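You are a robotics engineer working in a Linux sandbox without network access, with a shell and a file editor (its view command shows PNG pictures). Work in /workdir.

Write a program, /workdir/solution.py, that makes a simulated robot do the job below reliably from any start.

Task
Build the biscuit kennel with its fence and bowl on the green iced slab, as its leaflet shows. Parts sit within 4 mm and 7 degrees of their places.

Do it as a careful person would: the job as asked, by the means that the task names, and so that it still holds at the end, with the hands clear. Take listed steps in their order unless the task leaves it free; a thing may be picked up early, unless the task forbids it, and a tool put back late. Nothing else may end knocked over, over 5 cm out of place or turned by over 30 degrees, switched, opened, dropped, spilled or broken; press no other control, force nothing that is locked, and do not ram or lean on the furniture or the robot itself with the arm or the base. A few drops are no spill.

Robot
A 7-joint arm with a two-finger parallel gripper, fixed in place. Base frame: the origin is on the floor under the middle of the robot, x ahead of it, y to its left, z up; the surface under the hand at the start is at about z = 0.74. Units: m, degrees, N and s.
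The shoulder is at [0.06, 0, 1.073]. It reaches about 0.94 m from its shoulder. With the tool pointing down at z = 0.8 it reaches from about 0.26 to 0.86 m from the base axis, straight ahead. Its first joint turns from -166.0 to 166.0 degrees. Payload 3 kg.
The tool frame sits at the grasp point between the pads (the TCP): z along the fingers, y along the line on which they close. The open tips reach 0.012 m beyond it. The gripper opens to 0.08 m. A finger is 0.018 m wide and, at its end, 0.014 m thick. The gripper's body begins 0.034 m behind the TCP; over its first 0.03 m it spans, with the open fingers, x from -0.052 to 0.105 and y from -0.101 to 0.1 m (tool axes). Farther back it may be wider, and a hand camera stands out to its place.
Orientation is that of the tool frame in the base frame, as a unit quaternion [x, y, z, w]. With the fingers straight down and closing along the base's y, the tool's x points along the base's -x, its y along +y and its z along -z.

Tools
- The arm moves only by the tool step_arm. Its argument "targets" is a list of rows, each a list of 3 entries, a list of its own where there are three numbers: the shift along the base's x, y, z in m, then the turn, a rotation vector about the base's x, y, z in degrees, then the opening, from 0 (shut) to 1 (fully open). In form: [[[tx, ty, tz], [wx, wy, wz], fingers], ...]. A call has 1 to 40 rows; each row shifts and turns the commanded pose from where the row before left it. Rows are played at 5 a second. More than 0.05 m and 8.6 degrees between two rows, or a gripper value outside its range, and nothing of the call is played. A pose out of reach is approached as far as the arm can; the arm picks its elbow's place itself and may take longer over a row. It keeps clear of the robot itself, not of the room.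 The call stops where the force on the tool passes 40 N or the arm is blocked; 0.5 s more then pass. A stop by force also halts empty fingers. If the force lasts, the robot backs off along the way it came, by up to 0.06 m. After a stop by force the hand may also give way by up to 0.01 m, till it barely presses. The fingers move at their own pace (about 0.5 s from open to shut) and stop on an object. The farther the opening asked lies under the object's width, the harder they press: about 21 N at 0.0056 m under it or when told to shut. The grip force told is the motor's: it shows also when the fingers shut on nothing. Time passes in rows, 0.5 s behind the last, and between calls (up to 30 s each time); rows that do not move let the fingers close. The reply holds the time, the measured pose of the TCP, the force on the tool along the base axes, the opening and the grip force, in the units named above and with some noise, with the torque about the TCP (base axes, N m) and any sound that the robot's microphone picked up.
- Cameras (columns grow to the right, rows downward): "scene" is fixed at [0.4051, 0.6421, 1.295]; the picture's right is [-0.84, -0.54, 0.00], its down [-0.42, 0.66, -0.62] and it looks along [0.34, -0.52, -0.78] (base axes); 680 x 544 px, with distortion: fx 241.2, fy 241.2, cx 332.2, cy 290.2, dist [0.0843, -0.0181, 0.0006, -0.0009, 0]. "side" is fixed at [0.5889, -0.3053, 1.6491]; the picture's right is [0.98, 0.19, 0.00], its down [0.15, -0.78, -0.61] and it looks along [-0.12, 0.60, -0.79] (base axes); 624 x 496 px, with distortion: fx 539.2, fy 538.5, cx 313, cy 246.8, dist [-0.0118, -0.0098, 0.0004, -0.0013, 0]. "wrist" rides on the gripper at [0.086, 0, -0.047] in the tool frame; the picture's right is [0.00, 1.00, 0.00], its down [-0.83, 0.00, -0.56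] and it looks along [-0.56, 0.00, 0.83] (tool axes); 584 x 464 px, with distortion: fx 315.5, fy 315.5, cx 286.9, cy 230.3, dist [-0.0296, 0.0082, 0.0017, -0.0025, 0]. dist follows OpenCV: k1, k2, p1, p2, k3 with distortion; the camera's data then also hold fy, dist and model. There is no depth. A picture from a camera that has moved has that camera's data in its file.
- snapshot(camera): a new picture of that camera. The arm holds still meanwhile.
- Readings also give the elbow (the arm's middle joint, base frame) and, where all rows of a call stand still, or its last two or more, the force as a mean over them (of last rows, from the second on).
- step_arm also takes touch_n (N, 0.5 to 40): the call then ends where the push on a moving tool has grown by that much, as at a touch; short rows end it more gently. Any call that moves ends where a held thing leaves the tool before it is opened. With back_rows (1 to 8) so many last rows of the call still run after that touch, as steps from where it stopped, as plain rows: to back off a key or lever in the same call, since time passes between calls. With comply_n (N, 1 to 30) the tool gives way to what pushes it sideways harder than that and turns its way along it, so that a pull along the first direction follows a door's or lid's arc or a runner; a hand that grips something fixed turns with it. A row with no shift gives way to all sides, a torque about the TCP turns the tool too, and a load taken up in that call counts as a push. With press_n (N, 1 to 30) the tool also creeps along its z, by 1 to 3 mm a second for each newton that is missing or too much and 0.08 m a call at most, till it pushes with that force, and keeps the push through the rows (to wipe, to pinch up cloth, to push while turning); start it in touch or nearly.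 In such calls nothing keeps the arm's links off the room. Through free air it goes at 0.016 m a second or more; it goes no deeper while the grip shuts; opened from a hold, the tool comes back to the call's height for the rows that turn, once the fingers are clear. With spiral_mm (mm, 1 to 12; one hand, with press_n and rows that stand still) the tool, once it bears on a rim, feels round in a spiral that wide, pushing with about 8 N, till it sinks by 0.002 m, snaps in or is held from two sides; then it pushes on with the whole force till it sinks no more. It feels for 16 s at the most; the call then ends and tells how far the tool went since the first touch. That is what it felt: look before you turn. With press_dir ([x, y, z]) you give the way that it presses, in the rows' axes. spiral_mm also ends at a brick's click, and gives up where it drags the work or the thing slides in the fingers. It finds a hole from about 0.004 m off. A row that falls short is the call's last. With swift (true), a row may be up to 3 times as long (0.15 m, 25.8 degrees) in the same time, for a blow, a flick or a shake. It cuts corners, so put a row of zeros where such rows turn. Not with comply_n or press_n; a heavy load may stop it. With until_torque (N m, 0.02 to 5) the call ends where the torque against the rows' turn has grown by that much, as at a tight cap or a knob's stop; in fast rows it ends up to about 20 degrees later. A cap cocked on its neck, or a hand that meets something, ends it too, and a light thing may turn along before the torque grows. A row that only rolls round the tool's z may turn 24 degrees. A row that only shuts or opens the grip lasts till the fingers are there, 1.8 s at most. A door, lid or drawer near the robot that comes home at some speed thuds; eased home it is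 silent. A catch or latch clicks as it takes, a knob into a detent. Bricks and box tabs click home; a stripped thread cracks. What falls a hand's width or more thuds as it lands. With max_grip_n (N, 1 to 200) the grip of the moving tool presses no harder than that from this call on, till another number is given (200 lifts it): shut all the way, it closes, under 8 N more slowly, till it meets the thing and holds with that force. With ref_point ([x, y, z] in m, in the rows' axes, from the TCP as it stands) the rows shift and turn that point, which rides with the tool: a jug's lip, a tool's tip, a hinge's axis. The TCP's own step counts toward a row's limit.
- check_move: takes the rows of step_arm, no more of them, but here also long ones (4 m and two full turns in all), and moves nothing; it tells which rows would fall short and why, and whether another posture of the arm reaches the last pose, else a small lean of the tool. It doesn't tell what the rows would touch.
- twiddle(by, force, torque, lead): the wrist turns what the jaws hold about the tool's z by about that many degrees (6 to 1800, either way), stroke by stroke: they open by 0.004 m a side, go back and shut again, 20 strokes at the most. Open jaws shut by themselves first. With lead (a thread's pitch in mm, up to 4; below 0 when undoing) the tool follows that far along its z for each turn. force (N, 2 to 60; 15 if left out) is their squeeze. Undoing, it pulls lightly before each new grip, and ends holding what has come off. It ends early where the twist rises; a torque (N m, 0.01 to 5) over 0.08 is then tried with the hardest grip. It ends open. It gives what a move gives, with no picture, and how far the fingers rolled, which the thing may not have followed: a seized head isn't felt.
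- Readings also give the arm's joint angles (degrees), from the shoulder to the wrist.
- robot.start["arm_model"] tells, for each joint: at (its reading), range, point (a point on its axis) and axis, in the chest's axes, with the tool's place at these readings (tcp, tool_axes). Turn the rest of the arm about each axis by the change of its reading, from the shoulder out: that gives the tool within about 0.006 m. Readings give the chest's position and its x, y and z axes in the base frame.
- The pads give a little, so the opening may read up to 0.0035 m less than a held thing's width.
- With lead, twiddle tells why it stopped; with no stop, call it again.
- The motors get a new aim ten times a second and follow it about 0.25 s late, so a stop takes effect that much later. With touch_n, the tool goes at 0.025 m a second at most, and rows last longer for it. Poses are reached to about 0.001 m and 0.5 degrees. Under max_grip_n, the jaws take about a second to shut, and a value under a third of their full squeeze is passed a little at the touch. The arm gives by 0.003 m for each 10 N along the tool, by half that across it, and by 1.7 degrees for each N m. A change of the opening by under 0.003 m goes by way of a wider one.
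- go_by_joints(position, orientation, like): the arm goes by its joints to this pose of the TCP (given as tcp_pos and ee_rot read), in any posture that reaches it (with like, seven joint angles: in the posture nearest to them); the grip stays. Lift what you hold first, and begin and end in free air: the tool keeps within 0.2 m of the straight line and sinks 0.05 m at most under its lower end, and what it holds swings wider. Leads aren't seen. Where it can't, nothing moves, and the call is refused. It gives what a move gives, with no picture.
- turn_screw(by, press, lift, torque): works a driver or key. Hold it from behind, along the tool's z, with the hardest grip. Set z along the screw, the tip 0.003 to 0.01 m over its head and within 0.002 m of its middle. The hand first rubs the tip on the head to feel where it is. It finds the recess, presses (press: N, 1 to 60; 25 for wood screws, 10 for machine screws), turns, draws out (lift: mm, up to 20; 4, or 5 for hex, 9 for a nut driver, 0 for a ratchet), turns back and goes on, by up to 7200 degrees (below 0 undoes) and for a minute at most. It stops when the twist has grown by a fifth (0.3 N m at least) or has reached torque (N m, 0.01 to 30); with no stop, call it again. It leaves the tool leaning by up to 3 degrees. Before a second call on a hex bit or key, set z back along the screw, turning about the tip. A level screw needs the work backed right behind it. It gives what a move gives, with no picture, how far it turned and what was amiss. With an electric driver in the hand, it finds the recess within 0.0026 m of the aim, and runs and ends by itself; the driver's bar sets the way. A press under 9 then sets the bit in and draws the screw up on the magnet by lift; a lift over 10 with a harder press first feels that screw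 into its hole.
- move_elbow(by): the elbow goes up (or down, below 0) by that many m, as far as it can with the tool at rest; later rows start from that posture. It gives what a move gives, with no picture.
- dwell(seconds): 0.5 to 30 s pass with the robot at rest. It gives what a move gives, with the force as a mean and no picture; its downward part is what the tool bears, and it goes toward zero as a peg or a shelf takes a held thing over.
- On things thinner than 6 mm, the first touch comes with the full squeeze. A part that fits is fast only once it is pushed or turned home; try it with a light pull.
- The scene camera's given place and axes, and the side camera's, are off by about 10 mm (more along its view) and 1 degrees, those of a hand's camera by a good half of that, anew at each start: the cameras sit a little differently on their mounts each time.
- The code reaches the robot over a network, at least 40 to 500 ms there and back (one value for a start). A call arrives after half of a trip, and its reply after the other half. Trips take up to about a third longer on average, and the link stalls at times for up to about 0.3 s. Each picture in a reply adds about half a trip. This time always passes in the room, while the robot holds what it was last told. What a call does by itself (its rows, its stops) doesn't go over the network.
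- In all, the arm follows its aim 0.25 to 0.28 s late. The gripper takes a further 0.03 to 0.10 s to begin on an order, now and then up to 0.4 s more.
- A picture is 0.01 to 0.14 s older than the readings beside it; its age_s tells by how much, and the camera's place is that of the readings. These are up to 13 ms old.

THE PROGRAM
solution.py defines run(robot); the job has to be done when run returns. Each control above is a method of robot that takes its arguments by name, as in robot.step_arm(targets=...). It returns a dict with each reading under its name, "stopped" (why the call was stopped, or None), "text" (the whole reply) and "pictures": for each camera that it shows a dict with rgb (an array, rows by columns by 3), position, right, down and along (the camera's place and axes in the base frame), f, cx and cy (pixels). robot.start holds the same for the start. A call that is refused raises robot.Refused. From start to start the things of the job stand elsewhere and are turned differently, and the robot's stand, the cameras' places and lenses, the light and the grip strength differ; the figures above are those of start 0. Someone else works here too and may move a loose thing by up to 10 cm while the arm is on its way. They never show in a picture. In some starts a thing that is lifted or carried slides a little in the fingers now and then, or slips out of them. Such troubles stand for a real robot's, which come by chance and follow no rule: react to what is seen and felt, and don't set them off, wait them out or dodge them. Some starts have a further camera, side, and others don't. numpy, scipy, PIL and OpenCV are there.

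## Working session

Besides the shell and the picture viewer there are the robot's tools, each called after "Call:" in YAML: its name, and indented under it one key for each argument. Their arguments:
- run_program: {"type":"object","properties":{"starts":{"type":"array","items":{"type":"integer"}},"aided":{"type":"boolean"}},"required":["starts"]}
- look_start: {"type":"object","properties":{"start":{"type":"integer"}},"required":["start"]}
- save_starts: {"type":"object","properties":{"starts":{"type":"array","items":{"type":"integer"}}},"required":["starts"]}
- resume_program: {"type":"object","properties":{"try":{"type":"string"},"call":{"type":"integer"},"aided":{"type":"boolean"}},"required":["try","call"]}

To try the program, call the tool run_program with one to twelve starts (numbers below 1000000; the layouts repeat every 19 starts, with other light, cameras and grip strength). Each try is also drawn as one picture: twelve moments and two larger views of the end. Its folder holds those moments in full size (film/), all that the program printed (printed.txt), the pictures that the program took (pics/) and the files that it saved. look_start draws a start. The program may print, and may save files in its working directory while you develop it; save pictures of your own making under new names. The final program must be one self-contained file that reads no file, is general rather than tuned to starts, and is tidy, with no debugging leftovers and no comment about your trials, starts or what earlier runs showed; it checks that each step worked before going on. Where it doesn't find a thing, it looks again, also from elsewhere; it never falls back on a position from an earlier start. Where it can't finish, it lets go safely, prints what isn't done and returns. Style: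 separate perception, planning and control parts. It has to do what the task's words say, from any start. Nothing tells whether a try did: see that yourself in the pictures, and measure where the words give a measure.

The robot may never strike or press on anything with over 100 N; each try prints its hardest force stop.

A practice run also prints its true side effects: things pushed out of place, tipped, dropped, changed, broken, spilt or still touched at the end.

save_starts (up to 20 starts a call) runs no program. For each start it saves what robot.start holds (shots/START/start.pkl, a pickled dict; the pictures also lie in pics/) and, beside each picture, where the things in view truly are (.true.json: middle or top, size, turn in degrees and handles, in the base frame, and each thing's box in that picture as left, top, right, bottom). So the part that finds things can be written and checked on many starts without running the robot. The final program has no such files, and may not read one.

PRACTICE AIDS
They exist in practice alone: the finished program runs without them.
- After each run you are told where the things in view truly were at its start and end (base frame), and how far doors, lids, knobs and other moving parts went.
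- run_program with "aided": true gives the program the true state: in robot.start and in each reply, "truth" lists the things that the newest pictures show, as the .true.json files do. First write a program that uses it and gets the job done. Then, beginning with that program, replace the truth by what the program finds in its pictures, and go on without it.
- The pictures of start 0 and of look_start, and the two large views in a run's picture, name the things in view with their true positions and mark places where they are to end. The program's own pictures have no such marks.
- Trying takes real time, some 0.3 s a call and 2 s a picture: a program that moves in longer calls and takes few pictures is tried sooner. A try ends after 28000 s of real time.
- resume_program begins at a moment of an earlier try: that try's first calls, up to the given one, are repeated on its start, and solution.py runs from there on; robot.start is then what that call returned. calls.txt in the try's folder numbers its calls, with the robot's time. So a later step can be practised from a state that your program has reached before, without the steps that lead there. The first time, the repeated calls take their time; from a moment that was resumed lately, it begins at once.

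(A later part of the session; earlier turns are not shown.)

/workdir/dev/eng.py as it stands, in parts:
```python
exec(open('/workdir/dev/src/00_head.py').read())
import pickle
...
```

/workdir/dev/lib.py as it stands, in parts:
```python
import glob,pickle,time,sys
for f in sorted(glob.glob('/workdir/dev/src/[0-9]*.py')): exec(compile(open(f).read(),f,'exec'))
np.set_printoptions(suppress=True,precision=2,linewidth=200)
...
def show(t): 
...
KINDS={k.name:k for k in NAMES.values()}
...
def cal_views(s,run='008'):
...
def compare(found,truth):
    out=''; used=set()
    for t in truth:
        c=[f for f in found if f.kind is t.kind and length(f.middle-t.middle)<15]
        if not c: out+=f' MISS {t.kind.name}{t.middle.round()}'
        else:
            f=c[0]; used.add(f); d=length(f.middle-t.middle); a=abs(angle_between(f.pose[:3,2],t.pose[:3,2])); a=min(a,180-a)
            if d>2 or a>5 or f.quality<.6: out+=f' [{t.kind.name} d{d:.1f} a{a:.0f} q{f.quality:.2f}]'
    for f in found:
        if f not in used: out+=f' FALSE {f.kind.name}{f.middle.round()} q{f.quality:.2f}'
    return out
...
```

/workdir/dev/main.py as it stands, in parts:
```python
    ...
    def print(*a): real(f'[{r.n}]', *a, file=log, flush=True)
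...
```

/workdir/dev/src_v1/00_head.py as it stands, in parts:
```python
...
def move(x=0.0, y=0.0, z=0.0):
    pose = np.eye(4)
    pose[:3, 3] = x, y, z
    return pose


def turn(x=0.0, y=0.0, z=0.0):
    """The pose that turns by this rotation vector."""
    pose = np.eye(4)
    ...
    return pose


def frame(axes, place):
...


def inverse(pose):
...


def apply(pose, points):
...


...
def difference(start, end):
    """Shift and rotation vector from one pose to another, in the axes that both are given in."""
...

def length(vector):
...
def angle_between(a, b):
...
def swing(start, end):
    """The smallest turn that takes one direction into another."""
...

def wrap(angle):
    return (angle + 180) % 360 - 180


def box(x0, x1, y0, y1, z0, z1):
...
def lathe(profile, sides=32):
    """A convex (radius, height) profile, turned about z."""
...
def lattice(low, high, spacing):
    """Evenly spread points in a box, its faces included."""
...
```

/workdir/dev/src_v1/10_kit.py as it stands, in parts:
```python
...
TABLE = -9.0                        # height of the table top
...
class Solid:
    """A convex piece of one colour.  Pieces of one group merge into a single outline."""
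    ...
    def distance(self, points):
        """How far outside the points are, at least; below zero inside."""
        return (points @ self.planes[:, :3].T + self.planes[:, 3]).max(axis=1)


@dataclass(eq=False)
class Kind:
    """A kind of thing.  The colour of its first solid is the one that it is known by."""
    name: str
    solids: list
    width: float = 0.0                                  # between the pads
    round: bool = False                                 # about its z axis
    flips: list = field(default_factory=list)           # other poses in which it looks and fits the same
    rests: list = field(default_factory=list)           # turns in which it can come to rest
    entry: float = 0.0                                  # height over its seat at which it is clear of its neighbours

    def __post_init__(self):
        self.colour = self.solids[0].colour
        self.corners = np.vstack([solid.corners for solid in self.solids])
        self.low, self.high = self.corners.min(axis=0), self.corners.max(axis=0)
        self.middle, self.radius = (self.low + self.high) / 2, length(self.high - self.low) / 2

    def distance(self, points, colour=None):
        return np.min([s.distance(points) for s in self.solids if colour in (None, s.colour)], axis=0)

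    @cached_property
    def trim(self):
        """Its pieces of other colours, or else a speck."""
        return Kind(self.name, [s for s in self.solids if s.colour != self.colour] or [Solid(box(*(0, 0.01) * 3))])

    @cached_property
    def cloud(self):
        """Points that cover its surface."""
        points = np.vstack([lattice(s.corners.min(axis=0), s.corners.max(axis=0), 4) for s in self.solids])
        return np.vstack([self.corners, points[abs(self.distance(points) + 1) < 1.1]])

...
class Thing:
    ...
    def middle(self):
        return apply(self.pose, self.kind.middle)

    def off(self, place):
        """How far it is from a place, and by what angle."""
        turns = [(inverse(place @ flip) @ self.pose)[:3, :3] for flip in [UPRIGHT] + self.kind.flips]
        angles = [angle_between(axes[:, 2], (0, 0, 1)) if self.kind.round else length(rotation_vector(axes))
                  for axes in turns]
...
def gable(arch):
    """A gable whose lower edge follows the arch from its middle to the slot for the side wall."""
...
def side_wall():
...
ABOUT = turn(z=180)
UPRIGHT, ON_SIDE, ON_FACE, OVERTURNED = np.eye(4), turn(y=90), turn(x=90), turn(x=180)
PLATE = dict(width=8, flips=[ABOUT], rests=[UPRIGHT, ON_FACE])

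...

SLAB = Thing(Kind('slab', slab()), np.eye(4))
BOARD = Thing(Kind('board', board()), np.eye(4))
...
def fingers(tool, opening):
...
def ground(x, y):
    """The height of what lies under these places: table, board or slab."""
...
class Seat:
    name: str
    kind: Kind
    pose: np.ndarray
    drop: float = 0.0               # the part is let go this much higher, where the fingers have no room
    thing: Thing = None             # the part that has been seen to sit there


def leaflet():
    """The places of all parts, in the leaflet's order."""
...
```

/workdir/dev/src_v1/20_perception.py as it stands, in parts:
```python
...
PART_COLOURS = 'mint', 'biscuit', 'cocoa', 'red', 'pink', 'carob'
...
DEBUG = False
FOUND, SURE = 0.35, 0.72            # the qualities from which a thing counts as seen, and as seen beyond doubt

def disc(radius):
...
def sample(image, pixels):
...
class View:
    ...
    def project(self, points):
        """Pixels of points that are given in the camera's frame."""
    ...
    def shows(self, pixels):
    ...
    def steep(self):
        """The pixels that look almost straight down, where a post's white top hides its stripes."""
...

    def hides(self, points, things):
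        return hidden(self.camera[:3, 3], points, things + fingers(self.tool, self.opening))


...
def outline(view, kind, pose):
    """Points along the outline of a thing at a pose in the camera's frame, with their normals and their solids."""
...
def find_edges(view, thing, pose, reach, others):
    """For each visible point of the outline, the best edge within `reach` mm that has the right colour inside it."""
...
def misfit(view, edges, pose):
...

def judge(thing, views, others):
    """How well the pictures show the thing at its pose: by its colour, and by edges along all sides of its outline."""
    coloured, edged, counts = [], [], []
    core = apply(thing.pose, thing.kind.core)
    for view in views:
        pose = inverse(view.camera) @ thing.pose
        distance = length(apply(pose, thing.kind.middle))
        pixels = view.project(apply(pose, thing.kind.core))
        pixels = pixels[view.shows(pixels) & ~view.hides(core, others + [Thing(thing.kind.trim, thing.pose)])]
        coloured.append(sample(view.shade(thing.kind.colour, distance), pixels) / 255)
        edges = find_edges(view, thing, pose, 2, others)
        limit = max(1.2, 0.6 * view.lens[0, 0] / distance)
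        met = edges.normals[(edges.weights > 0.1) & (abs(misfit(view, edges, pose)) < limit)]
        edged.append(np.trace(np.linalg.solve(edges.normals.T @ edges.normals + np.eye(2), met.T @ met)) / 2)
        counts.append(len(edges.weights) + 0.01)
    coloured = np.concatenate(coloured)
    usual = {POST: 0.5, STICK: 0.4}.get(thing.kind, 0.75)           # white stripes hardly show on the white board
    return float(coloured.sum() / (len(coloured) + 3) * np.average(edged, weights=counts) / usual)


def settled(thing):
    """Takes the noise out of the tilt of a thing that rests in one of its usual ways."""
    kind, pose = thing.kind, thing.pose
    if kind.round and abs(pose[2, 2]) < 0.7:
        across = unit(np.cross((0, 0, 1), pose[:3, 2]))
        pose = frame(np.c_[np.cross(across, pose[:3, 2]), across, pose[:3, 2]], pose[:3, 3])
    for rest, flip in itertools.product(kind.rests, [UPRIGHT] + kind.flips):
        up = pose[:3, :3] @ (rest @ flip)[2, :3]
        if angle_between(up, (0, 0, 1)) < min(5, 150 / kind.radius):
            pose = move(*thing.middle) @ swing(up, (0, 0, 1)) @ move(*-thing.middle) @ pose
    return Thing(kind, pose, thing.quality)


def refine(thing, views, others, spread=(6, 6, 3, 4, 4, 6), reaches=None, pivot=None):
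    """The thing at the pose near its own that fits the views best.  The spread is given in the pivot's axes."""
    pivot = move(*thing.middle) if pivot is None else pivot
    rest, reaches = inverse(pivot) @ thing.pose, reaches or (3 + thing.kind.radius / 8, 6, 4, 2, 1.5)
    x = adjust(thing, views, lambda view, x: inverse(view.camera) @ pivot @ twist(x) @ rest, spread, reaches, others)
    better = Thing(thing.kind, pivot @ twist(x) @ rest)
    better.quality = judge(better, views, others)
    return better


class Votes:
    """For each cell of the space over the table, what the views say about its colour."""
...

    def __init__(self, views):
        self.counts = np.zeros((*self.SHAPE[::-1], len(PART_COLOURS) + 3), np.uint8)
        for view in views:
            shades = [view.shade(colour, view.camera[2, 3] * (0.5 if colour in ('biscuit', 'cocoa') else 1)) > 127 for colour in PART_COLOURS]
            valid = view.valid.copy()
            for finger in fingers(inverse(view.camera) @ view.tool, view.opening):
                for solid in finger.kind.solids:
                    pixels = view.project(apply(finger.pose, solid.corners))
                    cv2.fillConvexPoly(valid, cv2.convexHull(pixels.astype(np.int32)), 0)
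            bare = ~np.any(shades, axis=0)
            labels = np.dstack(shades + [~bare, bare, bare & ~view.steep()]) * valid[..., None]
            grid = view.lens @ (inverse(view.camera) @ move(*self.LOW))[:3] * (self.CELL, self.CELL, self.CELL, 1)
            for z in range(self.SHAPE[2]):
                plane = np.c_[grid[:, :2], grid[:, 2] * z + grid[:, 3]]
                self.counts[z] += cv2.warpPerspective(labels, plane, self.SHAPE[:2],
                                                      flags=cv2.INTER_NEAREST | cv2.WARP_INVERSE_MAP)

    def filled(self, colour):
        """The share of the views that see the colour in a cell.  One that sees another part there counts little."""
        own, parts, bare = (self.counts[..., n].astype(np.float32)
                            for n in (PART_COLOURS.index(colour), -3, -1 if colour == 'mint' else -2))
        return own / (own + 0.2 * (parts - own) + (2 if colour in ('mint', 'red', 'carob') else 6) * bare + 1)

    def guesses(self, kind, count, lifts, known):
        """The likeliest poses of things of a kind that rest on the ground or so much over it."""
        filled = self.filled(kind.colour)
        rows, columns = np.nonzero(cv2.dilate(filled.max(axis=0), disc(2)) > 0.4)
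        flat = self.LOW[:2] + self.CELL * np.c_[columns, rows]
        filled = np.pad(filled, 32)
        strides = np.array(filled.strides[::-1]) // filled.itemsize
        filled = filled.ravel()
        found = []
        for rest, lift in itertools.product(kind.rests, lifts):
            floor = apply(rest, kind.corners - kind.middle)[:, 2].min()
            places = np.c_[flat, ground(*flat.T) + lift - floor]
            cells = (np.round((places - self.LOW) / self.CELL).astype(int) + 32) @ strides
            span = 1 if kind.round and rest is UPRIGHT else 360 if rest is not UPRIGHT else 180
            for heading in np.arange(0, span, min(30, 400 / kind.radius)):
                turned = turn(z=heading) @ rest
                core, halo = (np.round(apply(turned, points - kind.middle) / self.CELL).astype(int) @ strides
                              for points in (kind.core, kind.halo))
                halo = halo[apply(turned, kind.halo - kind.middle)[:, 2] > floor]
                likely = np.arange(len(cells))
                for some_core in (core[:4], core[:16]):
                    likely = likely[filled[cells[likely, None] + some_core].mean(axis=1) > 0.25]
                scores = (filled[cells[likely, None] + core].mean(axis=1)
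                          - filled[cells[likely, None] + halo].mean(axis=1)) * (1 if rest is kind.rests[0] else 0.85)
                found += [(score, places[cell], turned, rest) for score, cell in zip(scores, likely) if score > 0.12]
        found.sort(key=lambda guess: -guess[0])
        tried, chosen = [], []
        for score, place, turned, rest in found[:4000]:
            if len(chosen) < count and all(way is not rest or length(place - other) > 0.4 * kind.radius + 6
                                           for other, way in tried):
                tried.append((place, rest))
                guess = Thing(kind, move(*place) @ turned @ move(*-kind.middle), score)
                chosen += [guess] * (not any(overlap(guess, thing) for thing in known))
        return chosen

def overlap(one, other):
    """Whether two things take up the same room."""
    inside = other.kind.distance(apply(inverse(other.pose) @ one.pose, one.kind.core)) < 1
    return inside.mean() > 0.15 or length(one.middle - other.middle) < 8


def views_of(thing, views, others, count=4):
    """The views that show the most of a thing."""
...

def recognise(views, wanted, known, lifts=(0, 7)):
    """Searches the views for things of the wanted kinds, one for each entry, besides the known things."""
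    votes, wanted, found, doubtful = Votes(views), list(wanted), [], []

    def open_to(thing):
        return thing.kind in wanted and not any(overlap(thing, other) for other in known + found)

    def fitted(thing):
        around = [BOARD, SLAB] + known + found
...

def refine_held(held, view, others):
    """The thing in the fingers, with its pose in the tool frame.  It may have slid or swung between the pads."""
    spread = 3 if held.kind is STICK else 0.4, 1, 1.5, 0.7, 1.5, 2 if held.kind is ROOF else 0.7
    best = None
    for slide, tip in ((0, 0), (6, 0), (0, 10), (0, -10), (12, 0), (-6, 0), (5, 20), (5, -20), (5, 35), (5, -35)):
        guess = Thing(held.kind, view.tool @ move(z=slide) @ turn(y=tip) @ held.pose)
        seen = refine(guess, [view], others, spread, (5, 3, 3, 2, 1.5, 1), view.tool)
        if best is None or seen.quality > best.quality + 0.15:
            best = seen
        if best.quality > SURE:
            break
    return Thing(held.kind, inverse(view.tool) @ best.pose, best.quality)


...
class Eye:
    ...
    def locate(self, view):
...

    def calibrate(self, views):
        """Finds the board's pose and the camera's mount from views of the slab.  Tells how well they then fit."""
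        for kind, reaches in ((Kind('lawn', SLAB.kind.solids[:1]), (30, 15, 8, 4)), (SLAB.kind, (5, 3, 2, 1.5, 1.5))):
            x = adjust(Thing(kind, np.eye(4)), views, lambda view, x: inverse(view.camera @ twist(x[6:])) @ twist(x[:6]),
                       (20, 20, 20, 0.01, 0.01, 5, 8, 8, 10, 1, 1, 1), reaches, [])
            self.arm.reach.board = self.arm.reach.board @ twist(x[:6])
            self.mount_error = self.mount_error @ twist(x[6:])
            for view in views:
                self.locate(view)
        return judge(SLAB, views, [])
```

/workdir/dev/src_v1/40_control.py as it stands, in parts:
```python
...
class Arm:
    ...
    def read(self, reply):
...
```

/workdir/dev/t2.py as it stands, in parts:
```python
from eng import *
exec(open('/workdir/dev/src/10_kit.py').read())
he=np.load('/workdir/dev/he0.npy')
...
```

```bash
cd /workdir/dev/src; python - <<'E'
import re
def sub(f,a,b,n=1):
    s=open(f).read(); assert s.count(a)>=1,(f,a); open(f,'w').write(s.replace(a,b) if n==0 else s.replace(a,b,n))
def between(f,a,b,new):
    s=open(f).read(); i=s.index(a); j=s.index(b,i) if b else len(s); open(f,'w').write(s[:i]+new+s[j:])
f='00_head.py'
sub(f,'def wrap(angle):','''def about(point, motion):
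    """The motion, made about a point instead of the origin."""
    return move(*point) @ motion @ move(*-np.asarray(point))


def wrap(angle):''')
f='10_kit.py'
sub(f,'''    width: float = 0.0                                  # between the pads
''','')
sub(f,'''    rests: list = field(default_factory=list)           # turns in which it can come to rest
''','''    rests: list = field(default_factory=list)           # turns in which it comes to rest, the usual one first
    stands: list = field(default_factory=list)          # turns to set it down in, the handiest first
''')
sub(f,'''        return apply(self.pose, self.kind.middle)

''','''        return apply(self.pose, self.kind.middle)

    def distance(self, points):
        return self.kind.distance(apply(inverse(self.pose), points))

''')
between(f,'PLATE = dict(','SLAB = Thing','''PLATE = dict(flips=[ABOUT], rests=[UPRIGHT, ON_FACE])
GABLE = dict(stands=[UPRIGHT, turn(y=-82.1), ON_FACE], entry=14, **PLATE)
ARCH = [(0, 51), (8.5, 48.7), (14.7, 42.5), (17, 34), (17, 0.2), (35.2, 0.2)]

CLOSED_GABLE = Kind('closed gable', gable([(0, 0.2), (35.2, 0.2)]), **GABLE)
DOORWAY_GABLE = Kind('doorway gable', gable(ARCH), **GABLE)
GABLES = CLOSED_GABLE, DOORWAY_GABLE
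WALL = Kind('side wall', side_wall(), stands=[UPRIGHT, ON_SIDE, ON_FACE], entry=82, **PLATE)
ROOF = Kind('roof', [Solid(box(-32.8, 32.8, -61.8, 61.8, 0.2, 6), 'cocoa'),
                     Solid(lathe([(8.9, 6), (8.9, 19), (4.3, 23.8)]), 'red', group=1)],
            flips=[ABOUT], rests=[UPRIGHT, turn(y=152.5)], stands=[UPRIGHT, turn(x=75), turn(y=152.5)], entry=18)
STICK = Kind('ridge stick', [Solid(lathe([(5.9, -58), (5.9, 58)]), 'red'),
                             Solid(lathe([(5.9, 58), (5.9, 61.8)])), Solid(lathe([(5.9, -58), (5.9, -61.8)]))],
             round=True, flips=[OVERTURNED], rests=[ON_SIDE], stands=[ON_SIDE], entry=14)
BOWL = Kind('bowl', [Solid(lathe([(14.8, 0.2), (15.8, 1.2), (15.8, 17), (14.8, 18)]), 'carob')],
            round=True, rests=[UPRIGHT, ON_SIDE], stands=[UPRIGHT, turn(y=35), ON_SIDE], entry=14)
POST = Kind('post', [Solid(lathe([(6.9, 4), (6.9, 29)]), 'mint'),
                     Solid(lathe([(5.3, 0.1), (6.9, 2), (6.9, 4)])), Solid(lathe([(6.9, 29), (6.9, 33.6)])),
                     Solid(lathe([(3.9, 33.6), (3.9, 47.8), (2.2, 50)]))],
            round=True, rests=[UPRIGHT, ON_SIDE], stands=[UPRIGHT, ON_SIDE], entry=22)
RAIL = Kind('rail', [Solid(box(-53.8, 53.8, -10.8, 10.8, -3.8, 3.8), 'pink')],
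            flips=[ABOUT, OVERTURNED, ABOUT @ OVERTURNED], rests=[UPRIGHT, ON_FACE], stands=[UPRIGHT, turn(x=64)],
            entry=22)

''')
sub(f,'''    thing: Thing = None             # the part that has been seen to sit there
''','''
    def takes(self, thing):
        """Whether the thing sits here, with a margin for the error of measuring it."""
        distance, angle = thing.off(self.pose)
        return thing.kind is self.kind and distance < 3 and angle < 5
''')

f='20_perception.py'
between(f,'def judge(thing','def settled','''def colouring(thing, views, others):
    """For the points of the thing's body that the views can see, how much they show its colour."""
    core, others, shades = apply(thing.pose, thing.kind.core), others + [Thing(thing.kind.trim, thing.pose)], [[]]
    for view in views:
        pixels = view.project(apply(inverse(view.camera), core))
        shade = view.shade(thing.kind.colour, length(thing.middle - view.camera[:3, 3]))
        shades.append(sample(shade, pixels[view.shows(pixels) & ~view.hides(core, others)]) / 255)
    return np.concatenate(shades)


def judge(thing, views, others, slack=0.6):
    """How well the pictures show the thing at its pose: by its colour, and by edges along all sides of its outline."""
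    edged, counts = [0], [0.01]
    for view in views:
        pose = inverse(view.camera) @ thing.pose
        edges = find_edges(view, thing, pose, 2, others)
        limit = np.maximum(1.2, slack * view.lens[0, 0] / apply(pose, edges.points)[:, 2])
        met = edges.normals[(edges.weights > 0.1) & (abs(misfit(view, edges, pose)) < limit)]
        edged.append(np.trace(np.linalg.solve(edges.normals.T @ edges.normals + np.eye(2), met.T @ met)) / 2)
        counts.append(len(edges.weights))
    coloured = colouring(thing, views, others)
    usual = {POST: 0.5, STICK: 0.4}.get(thing.kind, 0.75)           # white stripes hardly show on the white board
    return float(coloured.sum() / (len(coloured) + 3) * np.average(edged, weights=counts) / usual)


def supported(thing, others):
    """Whether the thing could rest at its pose, with something under it on all sides of its middle."""
    cloud = apply(thing.pose, thing.kind.cloud)
    gaps = np.min([cloud[:, 2] - TABLE] + [other.distance(cloud) for other in others], axis=0)
    feet = cloud[gaps < 3, :2] - apply(thing.pose, thing.kind.core).mean(axis=0)[:2]
    return (feet @ lathe([(1, 0)])[:, :2].T).max(axis=0, initial=-99).min() > -3


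''')
sub(f,'''    for rest, flip in itertools.product(kind.rests, [UPRIGHT] + kind.flips):''','''    for rest, flip in itertools.product(kind.rests + kind.stands[1:2], [UPRIGHT] + kind.flips):''')
sub(f,'''            pose = move(*thing.middle) @ swing(up, (0, 0, 1)) @ move(*-thing.middle) @ pose''','''            pose = about(thing.middle, swing(up, (0, 0, 1))) @ pose''')
sub(f,'reaches=None, pivot=None):','reaches=None, pivot=None, slack=0.6):')
sub(f,'better.quality = judge(better, views, others)','better.quality = judge(better, views, others, slack)')
between(f,'    def __init__(self, views):\n        self.counts','    def filled(','''    def __init__(self, views, known):
        self.counts, self.known = np.zeros((*self.SHAPE[::-1], len(PART_COLOURS) + 3), np.uint8), known
        for view in views:
            taken = view.covered(known, 2)
            shades = [(view.shade(colour, view.camera[2, 3] * (0.5 if colour in ('biscuit', 'cocoa') else 1)) > 127)
                      for colour in PART_COLOURS]
            bare = ~np.any(shades, axis=0) & ~taken
            labels = np.dstack([shade & ~taken for shade in shades] + [~bare, bare, bare & ~view.steep()])
            labels = labels * (view.valid * ~view.covered(fingers(view.tool, view.opening)))[..., None]
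            grid = view.lens @ (inverse(view.camera) @ move(*self.LOW))[:3] * (self.CELL, self.CELL, self.CELL, 1)
            for z in range(self.SHAPE[2]):
                plane = np.c_[grid[:, :2], grid[:, 2] * z + grid[:, 3]]
                self.counts[z] += cv2.warpPerspective(labels, plane, self.SHAPE[:2],
                                                      flags=cv2.INTER_NEAREST | cv2.WARP_INVERSE_MAP)

''')
sub(f,'''    def hides(self, points, things):''','''    def covered(self, things, margin=0):
        """The pixels on which the things appear."""
        mask = np.zeros_like(self.valid)
        for thing in things:
            for solid in thing.kind.solids:
                corners = apply(inverse(self.camera) @ thing.pose, solid.corners)
                if corners[:, 2].min() > 10:
                    cv2.fillConvexPoly(mask, cv2.convexHull(self.project(corners).round().astype(np.int32)), 1)
        return cv2.dilate(mask, disc(margin)) > 0

    def hides(self, points, things):''')
sub(f,'''    def guesses(self, kind, count, lifts, known):
        """The likeliest poses of things of a kind that rest on the ground or so much over it."""''','''    def resting(self, kind, rests, count):
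        """The likeliest poses of things of a kind that rest in these ways, on the ground or on a holder."""''')
sub(f,'itertools.product(kind.rests, lifts)','itertools.product(rests, (0, 7))')
sub(f,'''                          - filled[cells[likely, None] + halo].mean(axis=1)) * (1 if rest is kind.rests[0] else 0.85)
                found += [(score, places[cell], turned, rest) for score, cell in zip(scores, likely) if score > 0.12]''','''                          - filled[cells[likely, None] + halo].mean(axis=1))
                found += [(score, places[cell], turned) for score, cell in zip(scores, likely) if score > 0.12]''')
between(f,"        found.sort(key=lambda guess: -guess[0])","def overlap(",'''        return self.best(kind, found, count, 0.4 * kind.radius + 6, 180)

    def tumbled(self, kind, count):
        """The likeliest poses of a thing that may lie in any way, found by improving many chance poses."""
        filled, chance = self.filled(kind.colour), np.random.default_rng(0)
        cells = (self.LOW + self.CELL * lattice((0, 0, 0), np.subtract(self.SHAPE, 1), 1).astype(np.float32))
        filled[(cells[:, 2] < ground(cells[:, 0], cells[:, 1]) - 1).reshape(self.SHAPE).T] = -1
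        odds = np.maximum(filled.T.ravel() - 0.3, 0).astype(float) ** 4 + 1e-15
        filled, probes = np.pad(filled, 1, constant_values=-1), np.vstack([kind.core, kind.halo]) - kind.middle

        def score(places, axes):
            points = places[:, None] + probes @ axes.transpose(0, 2, 1)
            x, y, z = np.round((points - self.LOW) / self.CELL + 1).astype(int).clip(0, np.add(self.SHAPE, 1)).T
            inside, outside = np.split(filled[z, y, x], [len(kind.core)])
            return inside.mean(axis=0) - outside.clip(0).mean(axis=0)

        places = cells[chance.choice(len(cells), 600, p=odds / odds.sum())].astype(float)
        axes = Rotation.from_quat(chance.normal(size=(len(places), 4))).as_matrix()
        scores = score(places, axes)
        for size in np.geomspace(0.5, 0.03, 120):
            moved = places + chance.normal(size=places.shape) * size * kind.radius * 0.3
            turned = Rotation.from_rotvec(chance.normal(size=places.shape) * size * 0.7).as_matrix() @ axes
            trial = score(moved, turned)
            better = trial > scores
            places[better], axes[better], scores[better] = moved[better], turned[better], trial[better]
        found = [(score, place, frame(turned, (0, 0, 0))) for score, place, turned in zip(scores, places, axes)]
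        return self.best(kind, found, count, 10, 15)

    def best(self, kind, found, count, distance, angle):
        """Of poses given as score, middle and turn, the best that differ by the distance or the angle."""
        tried, chosen = [], []
        for score, place, turned in sorted(found, key=lambda entry: -entry[0])[:4000]:
            guess = Thing(kind, move(*place) @ turned @ move(*-kind.middle), score)
            if all(length(place - other) > distance or angle < 180 and guess.off(pose)[1] > angle
                   for other, pose in tried):
                tried.append((place, guess.pose))
                chosen += [guess] * (not any(overlap(guess, thing) for thing in self.known))
            if len(chosen) == count or score < 0.12:
                break
        return chosen


''')
sub(f,"    inside = other.kind.distance(apply(inverse(other.pose) @ one.pose, one.kind.core)) < 1\n","    inside = other.distance(apply(one.pose, one.kind.core)) < 1\n")
between(f,'def recognise(','def refine_held','''class Stocktaking:
    """Works out from a set of views where the parts of the kit are, given what was known before."""

    def __init__(self, views, kit):
        self.views, self.kit, self.found = views, kit, []

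    def wants(self, kind):
        """How many more things of a kind there are.  The two gables are told apart at the end."""
        kinds = GABLES if kind in GABLES else (kind,)
        return sum(other in kinds for other in self.kit) - sum(thing.kind in kinds for thing in self.found)

    def admits(self, thing):
        return self.wants(thing.kind) > 0 and not any(overlap(thing, other) for other in self.found)

    def fit(self, guess, others, spread=(6, 6, 3, 4, 4, 6)):
        """The guess, fitted to the views that show it best.  A pose in which nothing could rest counts less."""
        others = [BOARD, SLAB] + others
        views = views_of(guess, self.views, others)
        thing = settled(refine(guess, views, others, spread)) if views else Thing(guess.kind, guess.pose, 0)
        if thing.kind in GABLES:
            thing.quality = max(judge(Thing(kind, thing.pose), views, others) for kind in GABLES)
        thing.quality *= 1 if supported(thing, others) else 0.75
        if DEBUG == 2: print('   ', round(guess.quality, 2), show(thing), supported(thing, others))
        return thing

    def check(self, known):
        """Takes over the known things that the views bear out or can't see, and returns the doubtful ones."""
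        doubtful = []
        for thing in known:
            others = [other for other in known if other is not thing]
            views = views_of(thing, self.views, [BOARD, SLAB] + others)
            coloured = colouring(thing, views, [BOARD, SLAB] + others)
            if len(coloured) < len(thing.kind.core):
                self.found.append(thing)
                continue
            old, new = judge(thing, views, [BOARD, SLAB] + others), self.fit(thing, others)
            if DEBUG == 2: print('      known', round(old, 2), round(coloured.mean(), 2), len(coloured))
            if max(old, new.quality) > SURE:
                self.found.append(new if new.quality > old + 0.15 else thing)
            elif coloured.mean() > 0.5:
                doubtful += [new, Thing(thing.kind, thing.pose, max(old + 0.15, 0.5))]
        return doubtful

    def seek(self, guesses_of, spread):
        """Takes in the new things that are beyond doubt, and returns the doubtful ones."""
        kinds, doubtful = [kind for kind in dict.fromkeys(self.kit) if self.wants(kind)], []
        if kinds:
            votes = Votes(self.views, list(self.found))
            for guess in sorted((g for kind in kinds for g in guesses_of(votes, kind)), key=lambda g: -g.quality):
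                if self.admits(guess):
                    thing = self.fit(guess, self.found, spread)
                    upright = thing.pose[2, :3] @ thing.kind.rests[0][2, :3] > 0.998
                    thing.quality += 0.1 * upright
                    (self.found if upright and thing.quality > PLAIN and self.admits(thing) else doubtful).append(thing)
        return doubtful

    def tell_gables_apart(self, known):
        """A gable that has not moved keeps its kind.  Of the others, the one that looks more open has the doorway."""
        def openness(thing):
            others = [BOARD, SLAB] + [other for other in self.found if other is not thing]
            closed, doorway = (judge(Thing(kind, thing.pose), views_of(thing, self.views, others), others)
                               for kind in GABLES)
            return doorway - closed

        gables, kinds = [thing for thing in self.found if thing.kind in GABLES], [k for k in GABLES if k in self.kit]
        for thing, old in itertools.product(list(gables), known):
            if old.kind in kinds and thing in gables and overlap(thing, old):
                thing.kind = old.kind
                gables.remove(thing)
                kinds.remove(old.kind)
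        gables.sort(key=openness)
        if len(gables) == 1 and openness(gables[0]) > 0:
            kinds.reverse()
        for thing, kind in zip(gables, kinds):
            thing.kind = kind

    def take(self, known):
        """First the things known before, then those that stand as they should, then those that lie in other ways."""
        def upright(votes, kind):
            return votes.resting(kind, kind.rests[:1], 4 + 2 * self.wants(kind))

        def fallen(votes, kind):
            return votes.resting(kind, kind.rests[1:], 3) + votes.tumbled(kind, 4 + 3 * self.wants(kind))

        doubtful = self.check(known) + self.seek(upright, (6, 6, 3, 4, 4, 6)) + self.seek(fallen, (6, 6, 6, 10, 10, 10))
        for thing in sorted(doubtful, key=lambda thing: -thing.quality):
            if thing.quality > FOUND and self.admits(thing):
                self.found.append(thing)
        self.tell_gables_apart(known)
        return self.found


''')
sub(f,"FOUND, SURE = 0.35, 0.72            # the qualities from which a thing counts as seen, and as seen beyond doubt","FOUND, SURE, PLAIN = 0.35, 0.72, 0.92       # qualities from which a thing counts as seen, borne out, and beyond doubt")
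sub(f,"(5, 3, 3, 2, 1.5, 1), view.tool)","(5, 3, 3, 2, 1.5, 1), view.tool, slack=1.2)")
sub(f,'''    def calibrate(self, views):''','''    def follow_slab(self, views, things):
        """Moves the board frame along if the views show that the slab has been shifted."""
        seen = refine(SLAB, views, things, (3, 3, 0.01, 0.01, 0.01, 1), (6, 4, 2, 1.5))
        if seen.quality > max(SURE, judge(SLAB, views, things) + 0.15):
            if DEBUG: print('   SLAB MOVED', difference(np.eye(4), seen.pose), seen.quality)
            self.arm.reach.board = self.arm.reach.board @ seen.pose
            for view in views:
                self.locate(view)

    def calibrate(self, views):''')
E
cd ..; cat > t12.py <<'E'
from lib import *
import lib
lib.DEBUG=2*(len(sys.argv)==3)
for s in map(int,sys.argv[2:]):
    vs,tr=cal_views(s,sys.argv[1]); t0=time.time()
    f=Stocktaking(vs,[q.kind for q in leaflet()]).take([])
    print(s,len(tr),round(time.time()-t0),compare(f,tr),[f'{t.kind.name} tilt {angle_between(t.pose[:3,2],(0,0,1)):.0f} q{t.quality:.2f}' for t in f if t.kind is BOWL],flush=True)
E
sed -i 's/^        c=\[f for f in found if f.kind is t.kind/        c=[f for f in found if f.kind is t.kind/' lib.py
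python t12.py 010 49 2>&1 | cut -c1-140
```

```text
    0.7 rail          at [270.  -80.1  11.4] yaw 0.0 z [ 0. -0.  1.] q 1.15 True
    0.67 rail          at [ 269.9 -135.    11.4] yaw -0.0 z [ 0. -0.  1.] q 1.11 True
    0.66 doorway gable at [-270.   40.    0.] yaw 180.0 z [ 0. -0.  1.] q 1.09 True
    0.66 side wall     at [-270.1 -109.9    0.1] yaw 179.9 z [ 0. -0.  1.] q 1.17 True
    0.61 post          at [ -81. -155.   -0.] yaw 0.1 z [ 0. -0.  1.] q 1.14 True
    0.61 doorway gable at [-269.9  115.     0.1] yaw 179.9 z [ 0. -0.  1.] q 1.10 True
    0.59 bowl          at [-189.5 -174.7   -2.5] yaw -1.2 z [0. 0. 1.] q 0.48 False
    0.57 post          at [-218.7   67.2    0.1] yaw -0.3 z [-0.  0.  1.] q 0.92 True
    0.53 post          at [156.2  75.2   0.2] yaw -0.1 z [0. 0. 1.] q 0.99 True
    0.51 post          at [-283.9 -141.8    0.5] yaw 0.1 z [-0. -0.  1.] q 1.00 True
    0.51 side wall     at [-270.   -34.9    0.1] yaw 179.9 z [-0.  0.  1.] q 0.90 True
    0.45 roof          at [320.   85.3   0.2] yaw -180.0 z [-0. -0.  1.] q 1.20 True
    0.45 roof          at [215.2  85.    0.4] yaw -180.0 z [ 0. -0.  1.] q 1.11 True
    0.37 ridge stick   at [273.5 -25.2  13.7] yaw -0.2 z [ 1. -0.  0.] q 0.59 False
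    0.25 ridge stick   at [239.4 -25.1  13.7] yaw 179.9 z [-1.  0.  0.] q 0.31 False
    0.72 bowl          at [-188.9 -179.9   14.8] yaw 81.0 z [-0.    0.41 -0.91] q 0.87 True
    0.7 bowl          at [-189.1 -172.5   -2.2] yaw 176.6 z [-0.01 -0.38  0.93] q 1.00 True
    0.7 bowl          at [-189.  -180.    14.8] yaw -165.2 z [ 0.01  0.42 -0.91] q 0.85 True
    0.7 bowl          at [-194.9 -182.9   10.2] yaw -133.0 z [ 0.64  0.69 -0.33] q 0.56 True
    0.7 bowl          at [-190.3 -178.8   14.9] yaw -171.7 z [ 0.09  0.34 -0.94] q 0.95 True
    0.69 bowl          at [-188.9 -172.3   -1.7] yaw -48.2 z [-0.01 -0.42  0.91] q 0.85 True
    0.69 bowl          at [-190.4 -183.2    5.7] yaw -97.7 z [ 0.13  0.97 -0.18] q 0.34 True
    0.62 bowl          at [-183.2 -170.3    4.1] yaw -137.7 z [-0.73 -0.67  0.12] q 0.68 True
    0.4 ridge stick   at [270.5 -25.2  13.7] yaw -0.2 z [ 1. -0.  0.] q 1.01 False
    0.38 bowl          at [-269.6  104.7   15.6] yaw 57.4 z [0.54 0.84 0.  ] q 0.21 True
    0.31 bowl          at [-172.1 -184.6   12.2] yaw -73.6 z [-0.28  0.96 -0.  ] q 0.09 False
49 14 32  [bowl d0.8 a22 q1.00] ['bowl tilt 22 q1.00']
```

```bash
cd /workdir/dev; cat > ed.py <<'E'
def sub(f,a,b,n=1):
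    f='/workdir/dev/src/'+f; s=open(f).read(); assert s.count(a)>=1,(f,a); open(f,'w').write(s.replace(a,b) if n==0 else s.replace(a,b,n))
def between(f,a,b,new):
    f='/workdir/dev/src/'+f; s=open(f).read(); i=s.index(a); j=s.index(b,i) if b else len(s); open(f,'w').write(s[:i]+new+s[j:])
H,K,P,L,C,J='00_head.py','10_kit.py','20_perception.py','30_planning.py','40_control.py','50_job.py'
E
python - <<'E'
from ed import *
sub(K,'''        return (points @ self.planes[:, :3].T + self.planes[:, 3]).max(axis=1)
''','''        return (points @ self.planes[:, :3].T + self.planes[:, 3]).max(axis=1)

    def surface(self, spacing):
        points = lattice(self.corners.min(axis=0), self.corners.max(axis=0), spacing)
        heights = points @ self.planes[:, :3].T + self.planes[:, 3]
        points = points - heights.max(axis=1, keepdims=True) * self.planes[heights.argmax(axis=1), :3]
        return points[(abs(heights.max(axis=1)) < spacing / 2) & (self.distance(points) < 0.3)]
''')
between(K,"        points = np.vstack([lattice(s.corners.min","\n    @cached_property\n    def core","        return np.vstack([self.corners] + [solid.surface(4) for solid in self.solids])\n")
E
cat > t30.py <<'E'
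from lib import *
print({k.name:len(k.cloud) for k in list(KINDS.values())+[SLAB.kind,BOARD.kind]})
for run,s in [('010',x) for x in (39,40,42,43,45,46,48,49)]:
    vs,tr=cal_views(s,run); t=[t for t in tr if t.kind is BOWL][0]; oth=[BOARD,SLAB]+[x for x in tr if x is not t]
    if t.tilt>10: t.pose=about(t.middle,turn(x=t.tilt))@t.pose
    best=views_of(t,vs,oth); t=refine(t,best,oth); out=[]
    for v in best:
        def br(r,z): return sample(v.rgb,v.project(apply(inverse(v.camera)@t.pose,lathe([(r,z)])))).mean(1)
        out.append((np.median(np.r_[br(4,18),br(8,18)]),np.median(np.max([br(r,18) for r in (13.6,14.2)],0))))
    print(s,' '.join(f'{a:.3f}/{b:.3f}={a/b:.2f}' for a,b in out),[supported(x,[BOARD,SLAB]) for x in tr].count(False))
E
python t30.py
```

```text
{'closed gable': 1830, 'doorway gable': 2112, 'side wall': 1464, 'roof': 1484, 'ridge stick': 488, 'bowl': 378, 'post': 576, 'rail': 466, 'slab': 7906, 'board': 36848}
39 0.004/0.146=0.03 0.005/0.132=0.04 0.004/0.288=0.02 0.007/0.194=0.04 0
40 0.005/0.077=0.06 0.003/0.149=0.02 0.004/0.081=0.05 0.004/0.262=0.02 0
42 0.006/0.131=0.05 0.005/0.089=0.05 0.005/0.255=0.02 0.009/0.101=0.09 0
43 0.004/0.073=0.05 0.004/0.273=0.01 0.004/0.083=0.05 0.003/0.317=0.01 0
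45 0.004/0.156=0.03 0.005/0.156=0.03 0.005/0.174=0.03 0.004/0.105=0.04 0
46 0.004/0.081=0.05 0.003/0.039=0.08 0.003/0.045=0.07 0.004/0.024=0.15 0
48 0.006/0.121=0.05 0.006/0.159=0.04 0.005/0.376=0.01 0.005/0.545=0.01 0
49 0.004/0.159=0.03 0.004/0.134=0.03 0.004/0.152=0.03 0.004/0.178=0.02 0
```

```bash
cd /workdir/dev; ls -la . src src_v1; wc -l src/*; cat build.sh; cat ed.py
```

```text
.:
total 98448
drwxr-xr-x 4 agent agent     4096 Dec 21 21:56 .
drwxr-xr-x 7 agent agent     4096 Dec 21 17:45 ..
-rw-r--r-- 1 agent agent  3470387 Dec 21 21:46 a.png
-rw-r--r-- 1 agent agent  3623974 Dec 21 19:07 b.png
-rw-r--r-- 1 agent agent     1752 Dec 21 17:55 ba.py
-rw-r--r-- 1 agent agent     1697 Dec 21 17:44 base.py
-rwxr-xr-x 1 agent agent      156 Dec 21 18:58 build.sh
-rw-r--r-- 1 agent agent      440 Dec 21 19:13 cal_008_21.pkl
-rw-r--r-- 1 agent agent      440 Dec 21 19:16 cal_008_23.pkl
-rw-r--r-- 1 agent agent      440 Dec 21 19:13 cal_008_26.pkl
-rw-r--r-- 1 agent agent      440 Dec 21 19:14 cal_008_27.pkl
-rw-r--r-- 1 agent agent      440 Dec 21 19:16 cal_008_28.pkl
-rw-r--r-- 1 agent agent      440 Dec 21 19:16 cal_008_29.pkl
-rw-r--r-- 1 agent agent      440 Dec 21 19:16 cal_008_30.pkl
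-rw-r--r-- 1 agent agent      440 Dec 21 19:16 cal_008_31.pkl
-rw-r--r-- 1 agent agent      440 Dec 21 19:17 cal_008_33.pkl
-rw-r--r-- 1 agent agent      440 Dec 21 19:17 cal_008_35.pkl
-rw-r--r-- 1 agent agent      440 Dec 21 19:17 cal_008_36.pkl
-rw-r--r-- 1 agent agent      440 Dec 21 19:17 cal_008_37.pkl
-rw-r--r-- 1 agent agent      440 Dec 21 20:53 cal_009_38.pkl
-rw-r--r-- 1 agent agent      440 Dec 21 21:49 cal_010_39.pkl
-rw-r--r-- 1 agent agent      440 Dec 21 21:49 cal_010_40.pkl
-rw-r--r-- 1 agent agent      440 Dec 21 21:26 cal_010_42.pkl
-rw-r--r-- 1 agent agent      440 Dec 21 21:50 cal_010_43.pkl
-rw-r--r-- 1 agent agent      440 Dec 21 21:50 cal_010_45.pkl
-rw-r--r-- 1 agent agent      440 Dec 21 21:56 cal_010_46.pkl
-rw-r--r-- 1 agent agent      440 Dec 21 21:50 cal_010_48.pkl
-rw-r--r-- 1 agent agent      440 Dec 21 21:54 cal_010_49.pkl
-rw-r--r-- 1 agent agent      557 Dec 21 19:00 collect.py
-rw-r--r-- 1 agent agent     1853 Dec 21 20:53 dbg.py
-rw-r--r-- 1 agent agent     4007 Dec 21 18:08 dims.py
-rw-r--r-- 1 agent agent      771 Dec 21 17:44 e1.py
-rw-r--r-- 1 agent agent     1924 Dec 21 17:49 e2.py
-rw-r--r-- 1 agent agent     1542 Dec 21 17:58 e3.py
-rw-r--r-- 1 agent agent      583 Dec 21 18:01 e4.py
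-rw-r--r-- 1 agent agent     1646 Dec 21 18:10 e5.py
-rw-r--r-- 1 agent agent     1366 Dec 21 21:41 e6.py
-rw-r--r-- 1 agent agent      413 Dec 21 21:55 ed.py
-rw-r--r-- 1 agent agent     4240 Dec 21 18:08 eng.py
-rw-r--r-- 1 agent agent     2609 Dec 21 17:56 geo.py
-rw-r--r-- 1 agent agent      176 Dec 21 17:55 he0.npy
-rw-r--r-- 1 agent agent 72905296 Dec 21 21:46 held10.pkl
-rw-r--r-- 1 agent agent 20478108 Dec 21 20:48 held9.pkl
-rw-r--r-- 1 agent agent     6287 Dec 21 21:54 lib.py
-rw-r--r-- 1 agent agent      465 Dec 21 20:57 main.py
-rw-r--r-- 1 agent agent      647 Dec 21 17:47 mont.py
-rw-r--r-- 1 agent agent     1216 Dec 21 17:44 ov.py
-rw-r--r-- 1 agent agent     6153 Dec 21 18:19 q1.py
drwxr-xr-x 2 agent agent     4096 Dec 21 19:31 src
drwxr-xr-x 2 agent agent     4096 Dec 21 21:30 src_v1
-rw-r--r-- 1 agent agent      687 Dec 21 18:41 t1.py
-rw-r--r-- 1 agent agent     1217 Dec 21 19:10 t10.py
-rw-r--r-- 1 agent agent      473 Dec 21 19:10 t11.py
-rw-r--r-- 1 agent agent      382 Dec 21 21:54 t12.py
-rw-r--r-- 1 agent agent      160 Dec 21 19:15 t13.py
-rw-r--r-- 1 agent agent      955 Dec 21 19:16 t14.py
-rw-r--r-- 1 agent agent      865 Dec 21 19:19 t15.py
-rw-r--r-- 1 agent agent      794 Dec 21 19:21 t16.py
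-rw-r--r-- 1 agent agent      340 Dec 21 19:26 t17.py
-rw-r--r-- 1 agent agent      481 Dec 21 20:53 t18.py
-rw-r--r-- 1 agent agent      637 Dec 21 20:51 t19.py
-rw-r--r-- 1 agent agent     1268 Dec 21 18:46 t2.py
-rw-r--r-- 1 agent agent      422 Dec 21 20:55 t20.py
-rw-r--r-- 1 agent agent      494 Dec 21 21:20 t21.py
-rw-r--r-- 1 agent agent      844 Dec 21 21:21 t22.py
-rw-r--r-- 1 agent agent      991 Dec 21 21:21 t23.py
-rw-r--r-- 1 agent agent      325 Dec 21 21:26 t24.py
-rw-r--r-- 1 agent agent      784 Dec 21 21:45 t25.py
-rw-r--r-- 1 agent agent     1402 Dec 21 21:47 t26.py
-rw-r--r-- 1 agent agent      729 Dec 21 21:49 t27.py
-rw-r--r-- 1 agent agent      858 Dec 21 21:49 t28.py
-rw-r--r-- 1 agent agent      339 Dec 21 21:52 t29.py
-rw-r--r-- 1 agent agent      458 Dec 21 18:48 t3.py
-rw-r--r-- 1 agent agent      755 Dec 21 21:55 t30.py
-rw-r--r-- 1 agent agent      263 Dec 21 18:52 t4.py
-rw-r--r-- 1 agent agent      978 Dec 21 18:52 t5.py
-rw-r--r-- 1 agent agent      553 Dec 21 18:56 t6.py
-rw-r--r-- 1 agent agent      674 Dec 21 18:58 t7.py
-rw-r--r-- 1 agent agent      587 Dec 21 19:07 t8.py
-rw-r--r-- 1 agent agent     1597 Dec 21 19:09 t9.py

src:
total 92
drwxr-xr-x 2 agent agent  4096 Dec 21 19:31 .
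drwxr-xr-x 4 agent agent  4096 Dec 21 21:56 ..
-rw-r--r-- 1 agent agent  3783 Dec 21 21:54 00_head.py
-rw-r--r-- 1 agent agent 10892 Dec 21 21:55 10_kit.py
-rw-r--r-- 1 agent agent 32120 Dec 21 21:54 20_perception.py
-rw-r--r-- 1 agent agent 15082 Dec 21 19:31 30_planning.py
-rw-r--r-- 1 agent agent  3307 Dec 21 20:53 40_control.py
-rw-r--r-- 1 agent agent 13012 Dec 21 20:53 50_job.py

src_v1:
total 88
drwxr-xr-x 2 agent agent  4096 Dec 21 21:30 .
drwxr-xr-x 4 agent agent  4096 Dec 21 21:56 ..
-rw-r--r-- 1 agent agent  3630 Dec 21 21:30 00_head.py
-rw-r--r-- 1 agent agent 10119 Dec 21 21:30 10_kit.py
-rw-r--r-- 1 agent agent 25112 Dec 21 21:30 20_perception.py
-rw-r--r-- 1 agent agent 15082 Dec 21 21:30 30_planning.py
-rw-r--r-- 1 agent agent  3307 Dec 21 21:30 40_control.py
-rw-r--r-- 1 agent agent 13012 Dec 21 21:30 50_job.py
  129 src/00_head.py
  216 src/10_kit.py
  565 src/20_perception.py
  276 src/30_planning.py
   70 src/40_control.py
  254 src/50_job.py
 1510 total
#!/bin/bash
cd /workdir; cat dev/src/[0-9]*.py "$@" > solution.py; python -c "import ast;ast.parse(open('/workdir/solution.py').read())"; wc -l solution.py
def sub(f,a,b,n=1):
    f='/workdir/dev/src/'+f; s=open(f).read(); assert s.count(a)>=1,(f,a); open(f,'w').write(s.replace(a,b) if n==0 else s.replace(a,b,n))
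def between(f,a,b,new):
    f='/workdir/dev/src/'+f; s=open(f).read(); i=s.index(a); j=s.index(b,i) if b else len(s); open(f,'w').write(s[:i]+new+s[j:])
H,K,P,L,C,J='00_head.py','10_kit.py','20_perception.py','30_planning.py','40_control.py','50_job.py'
```

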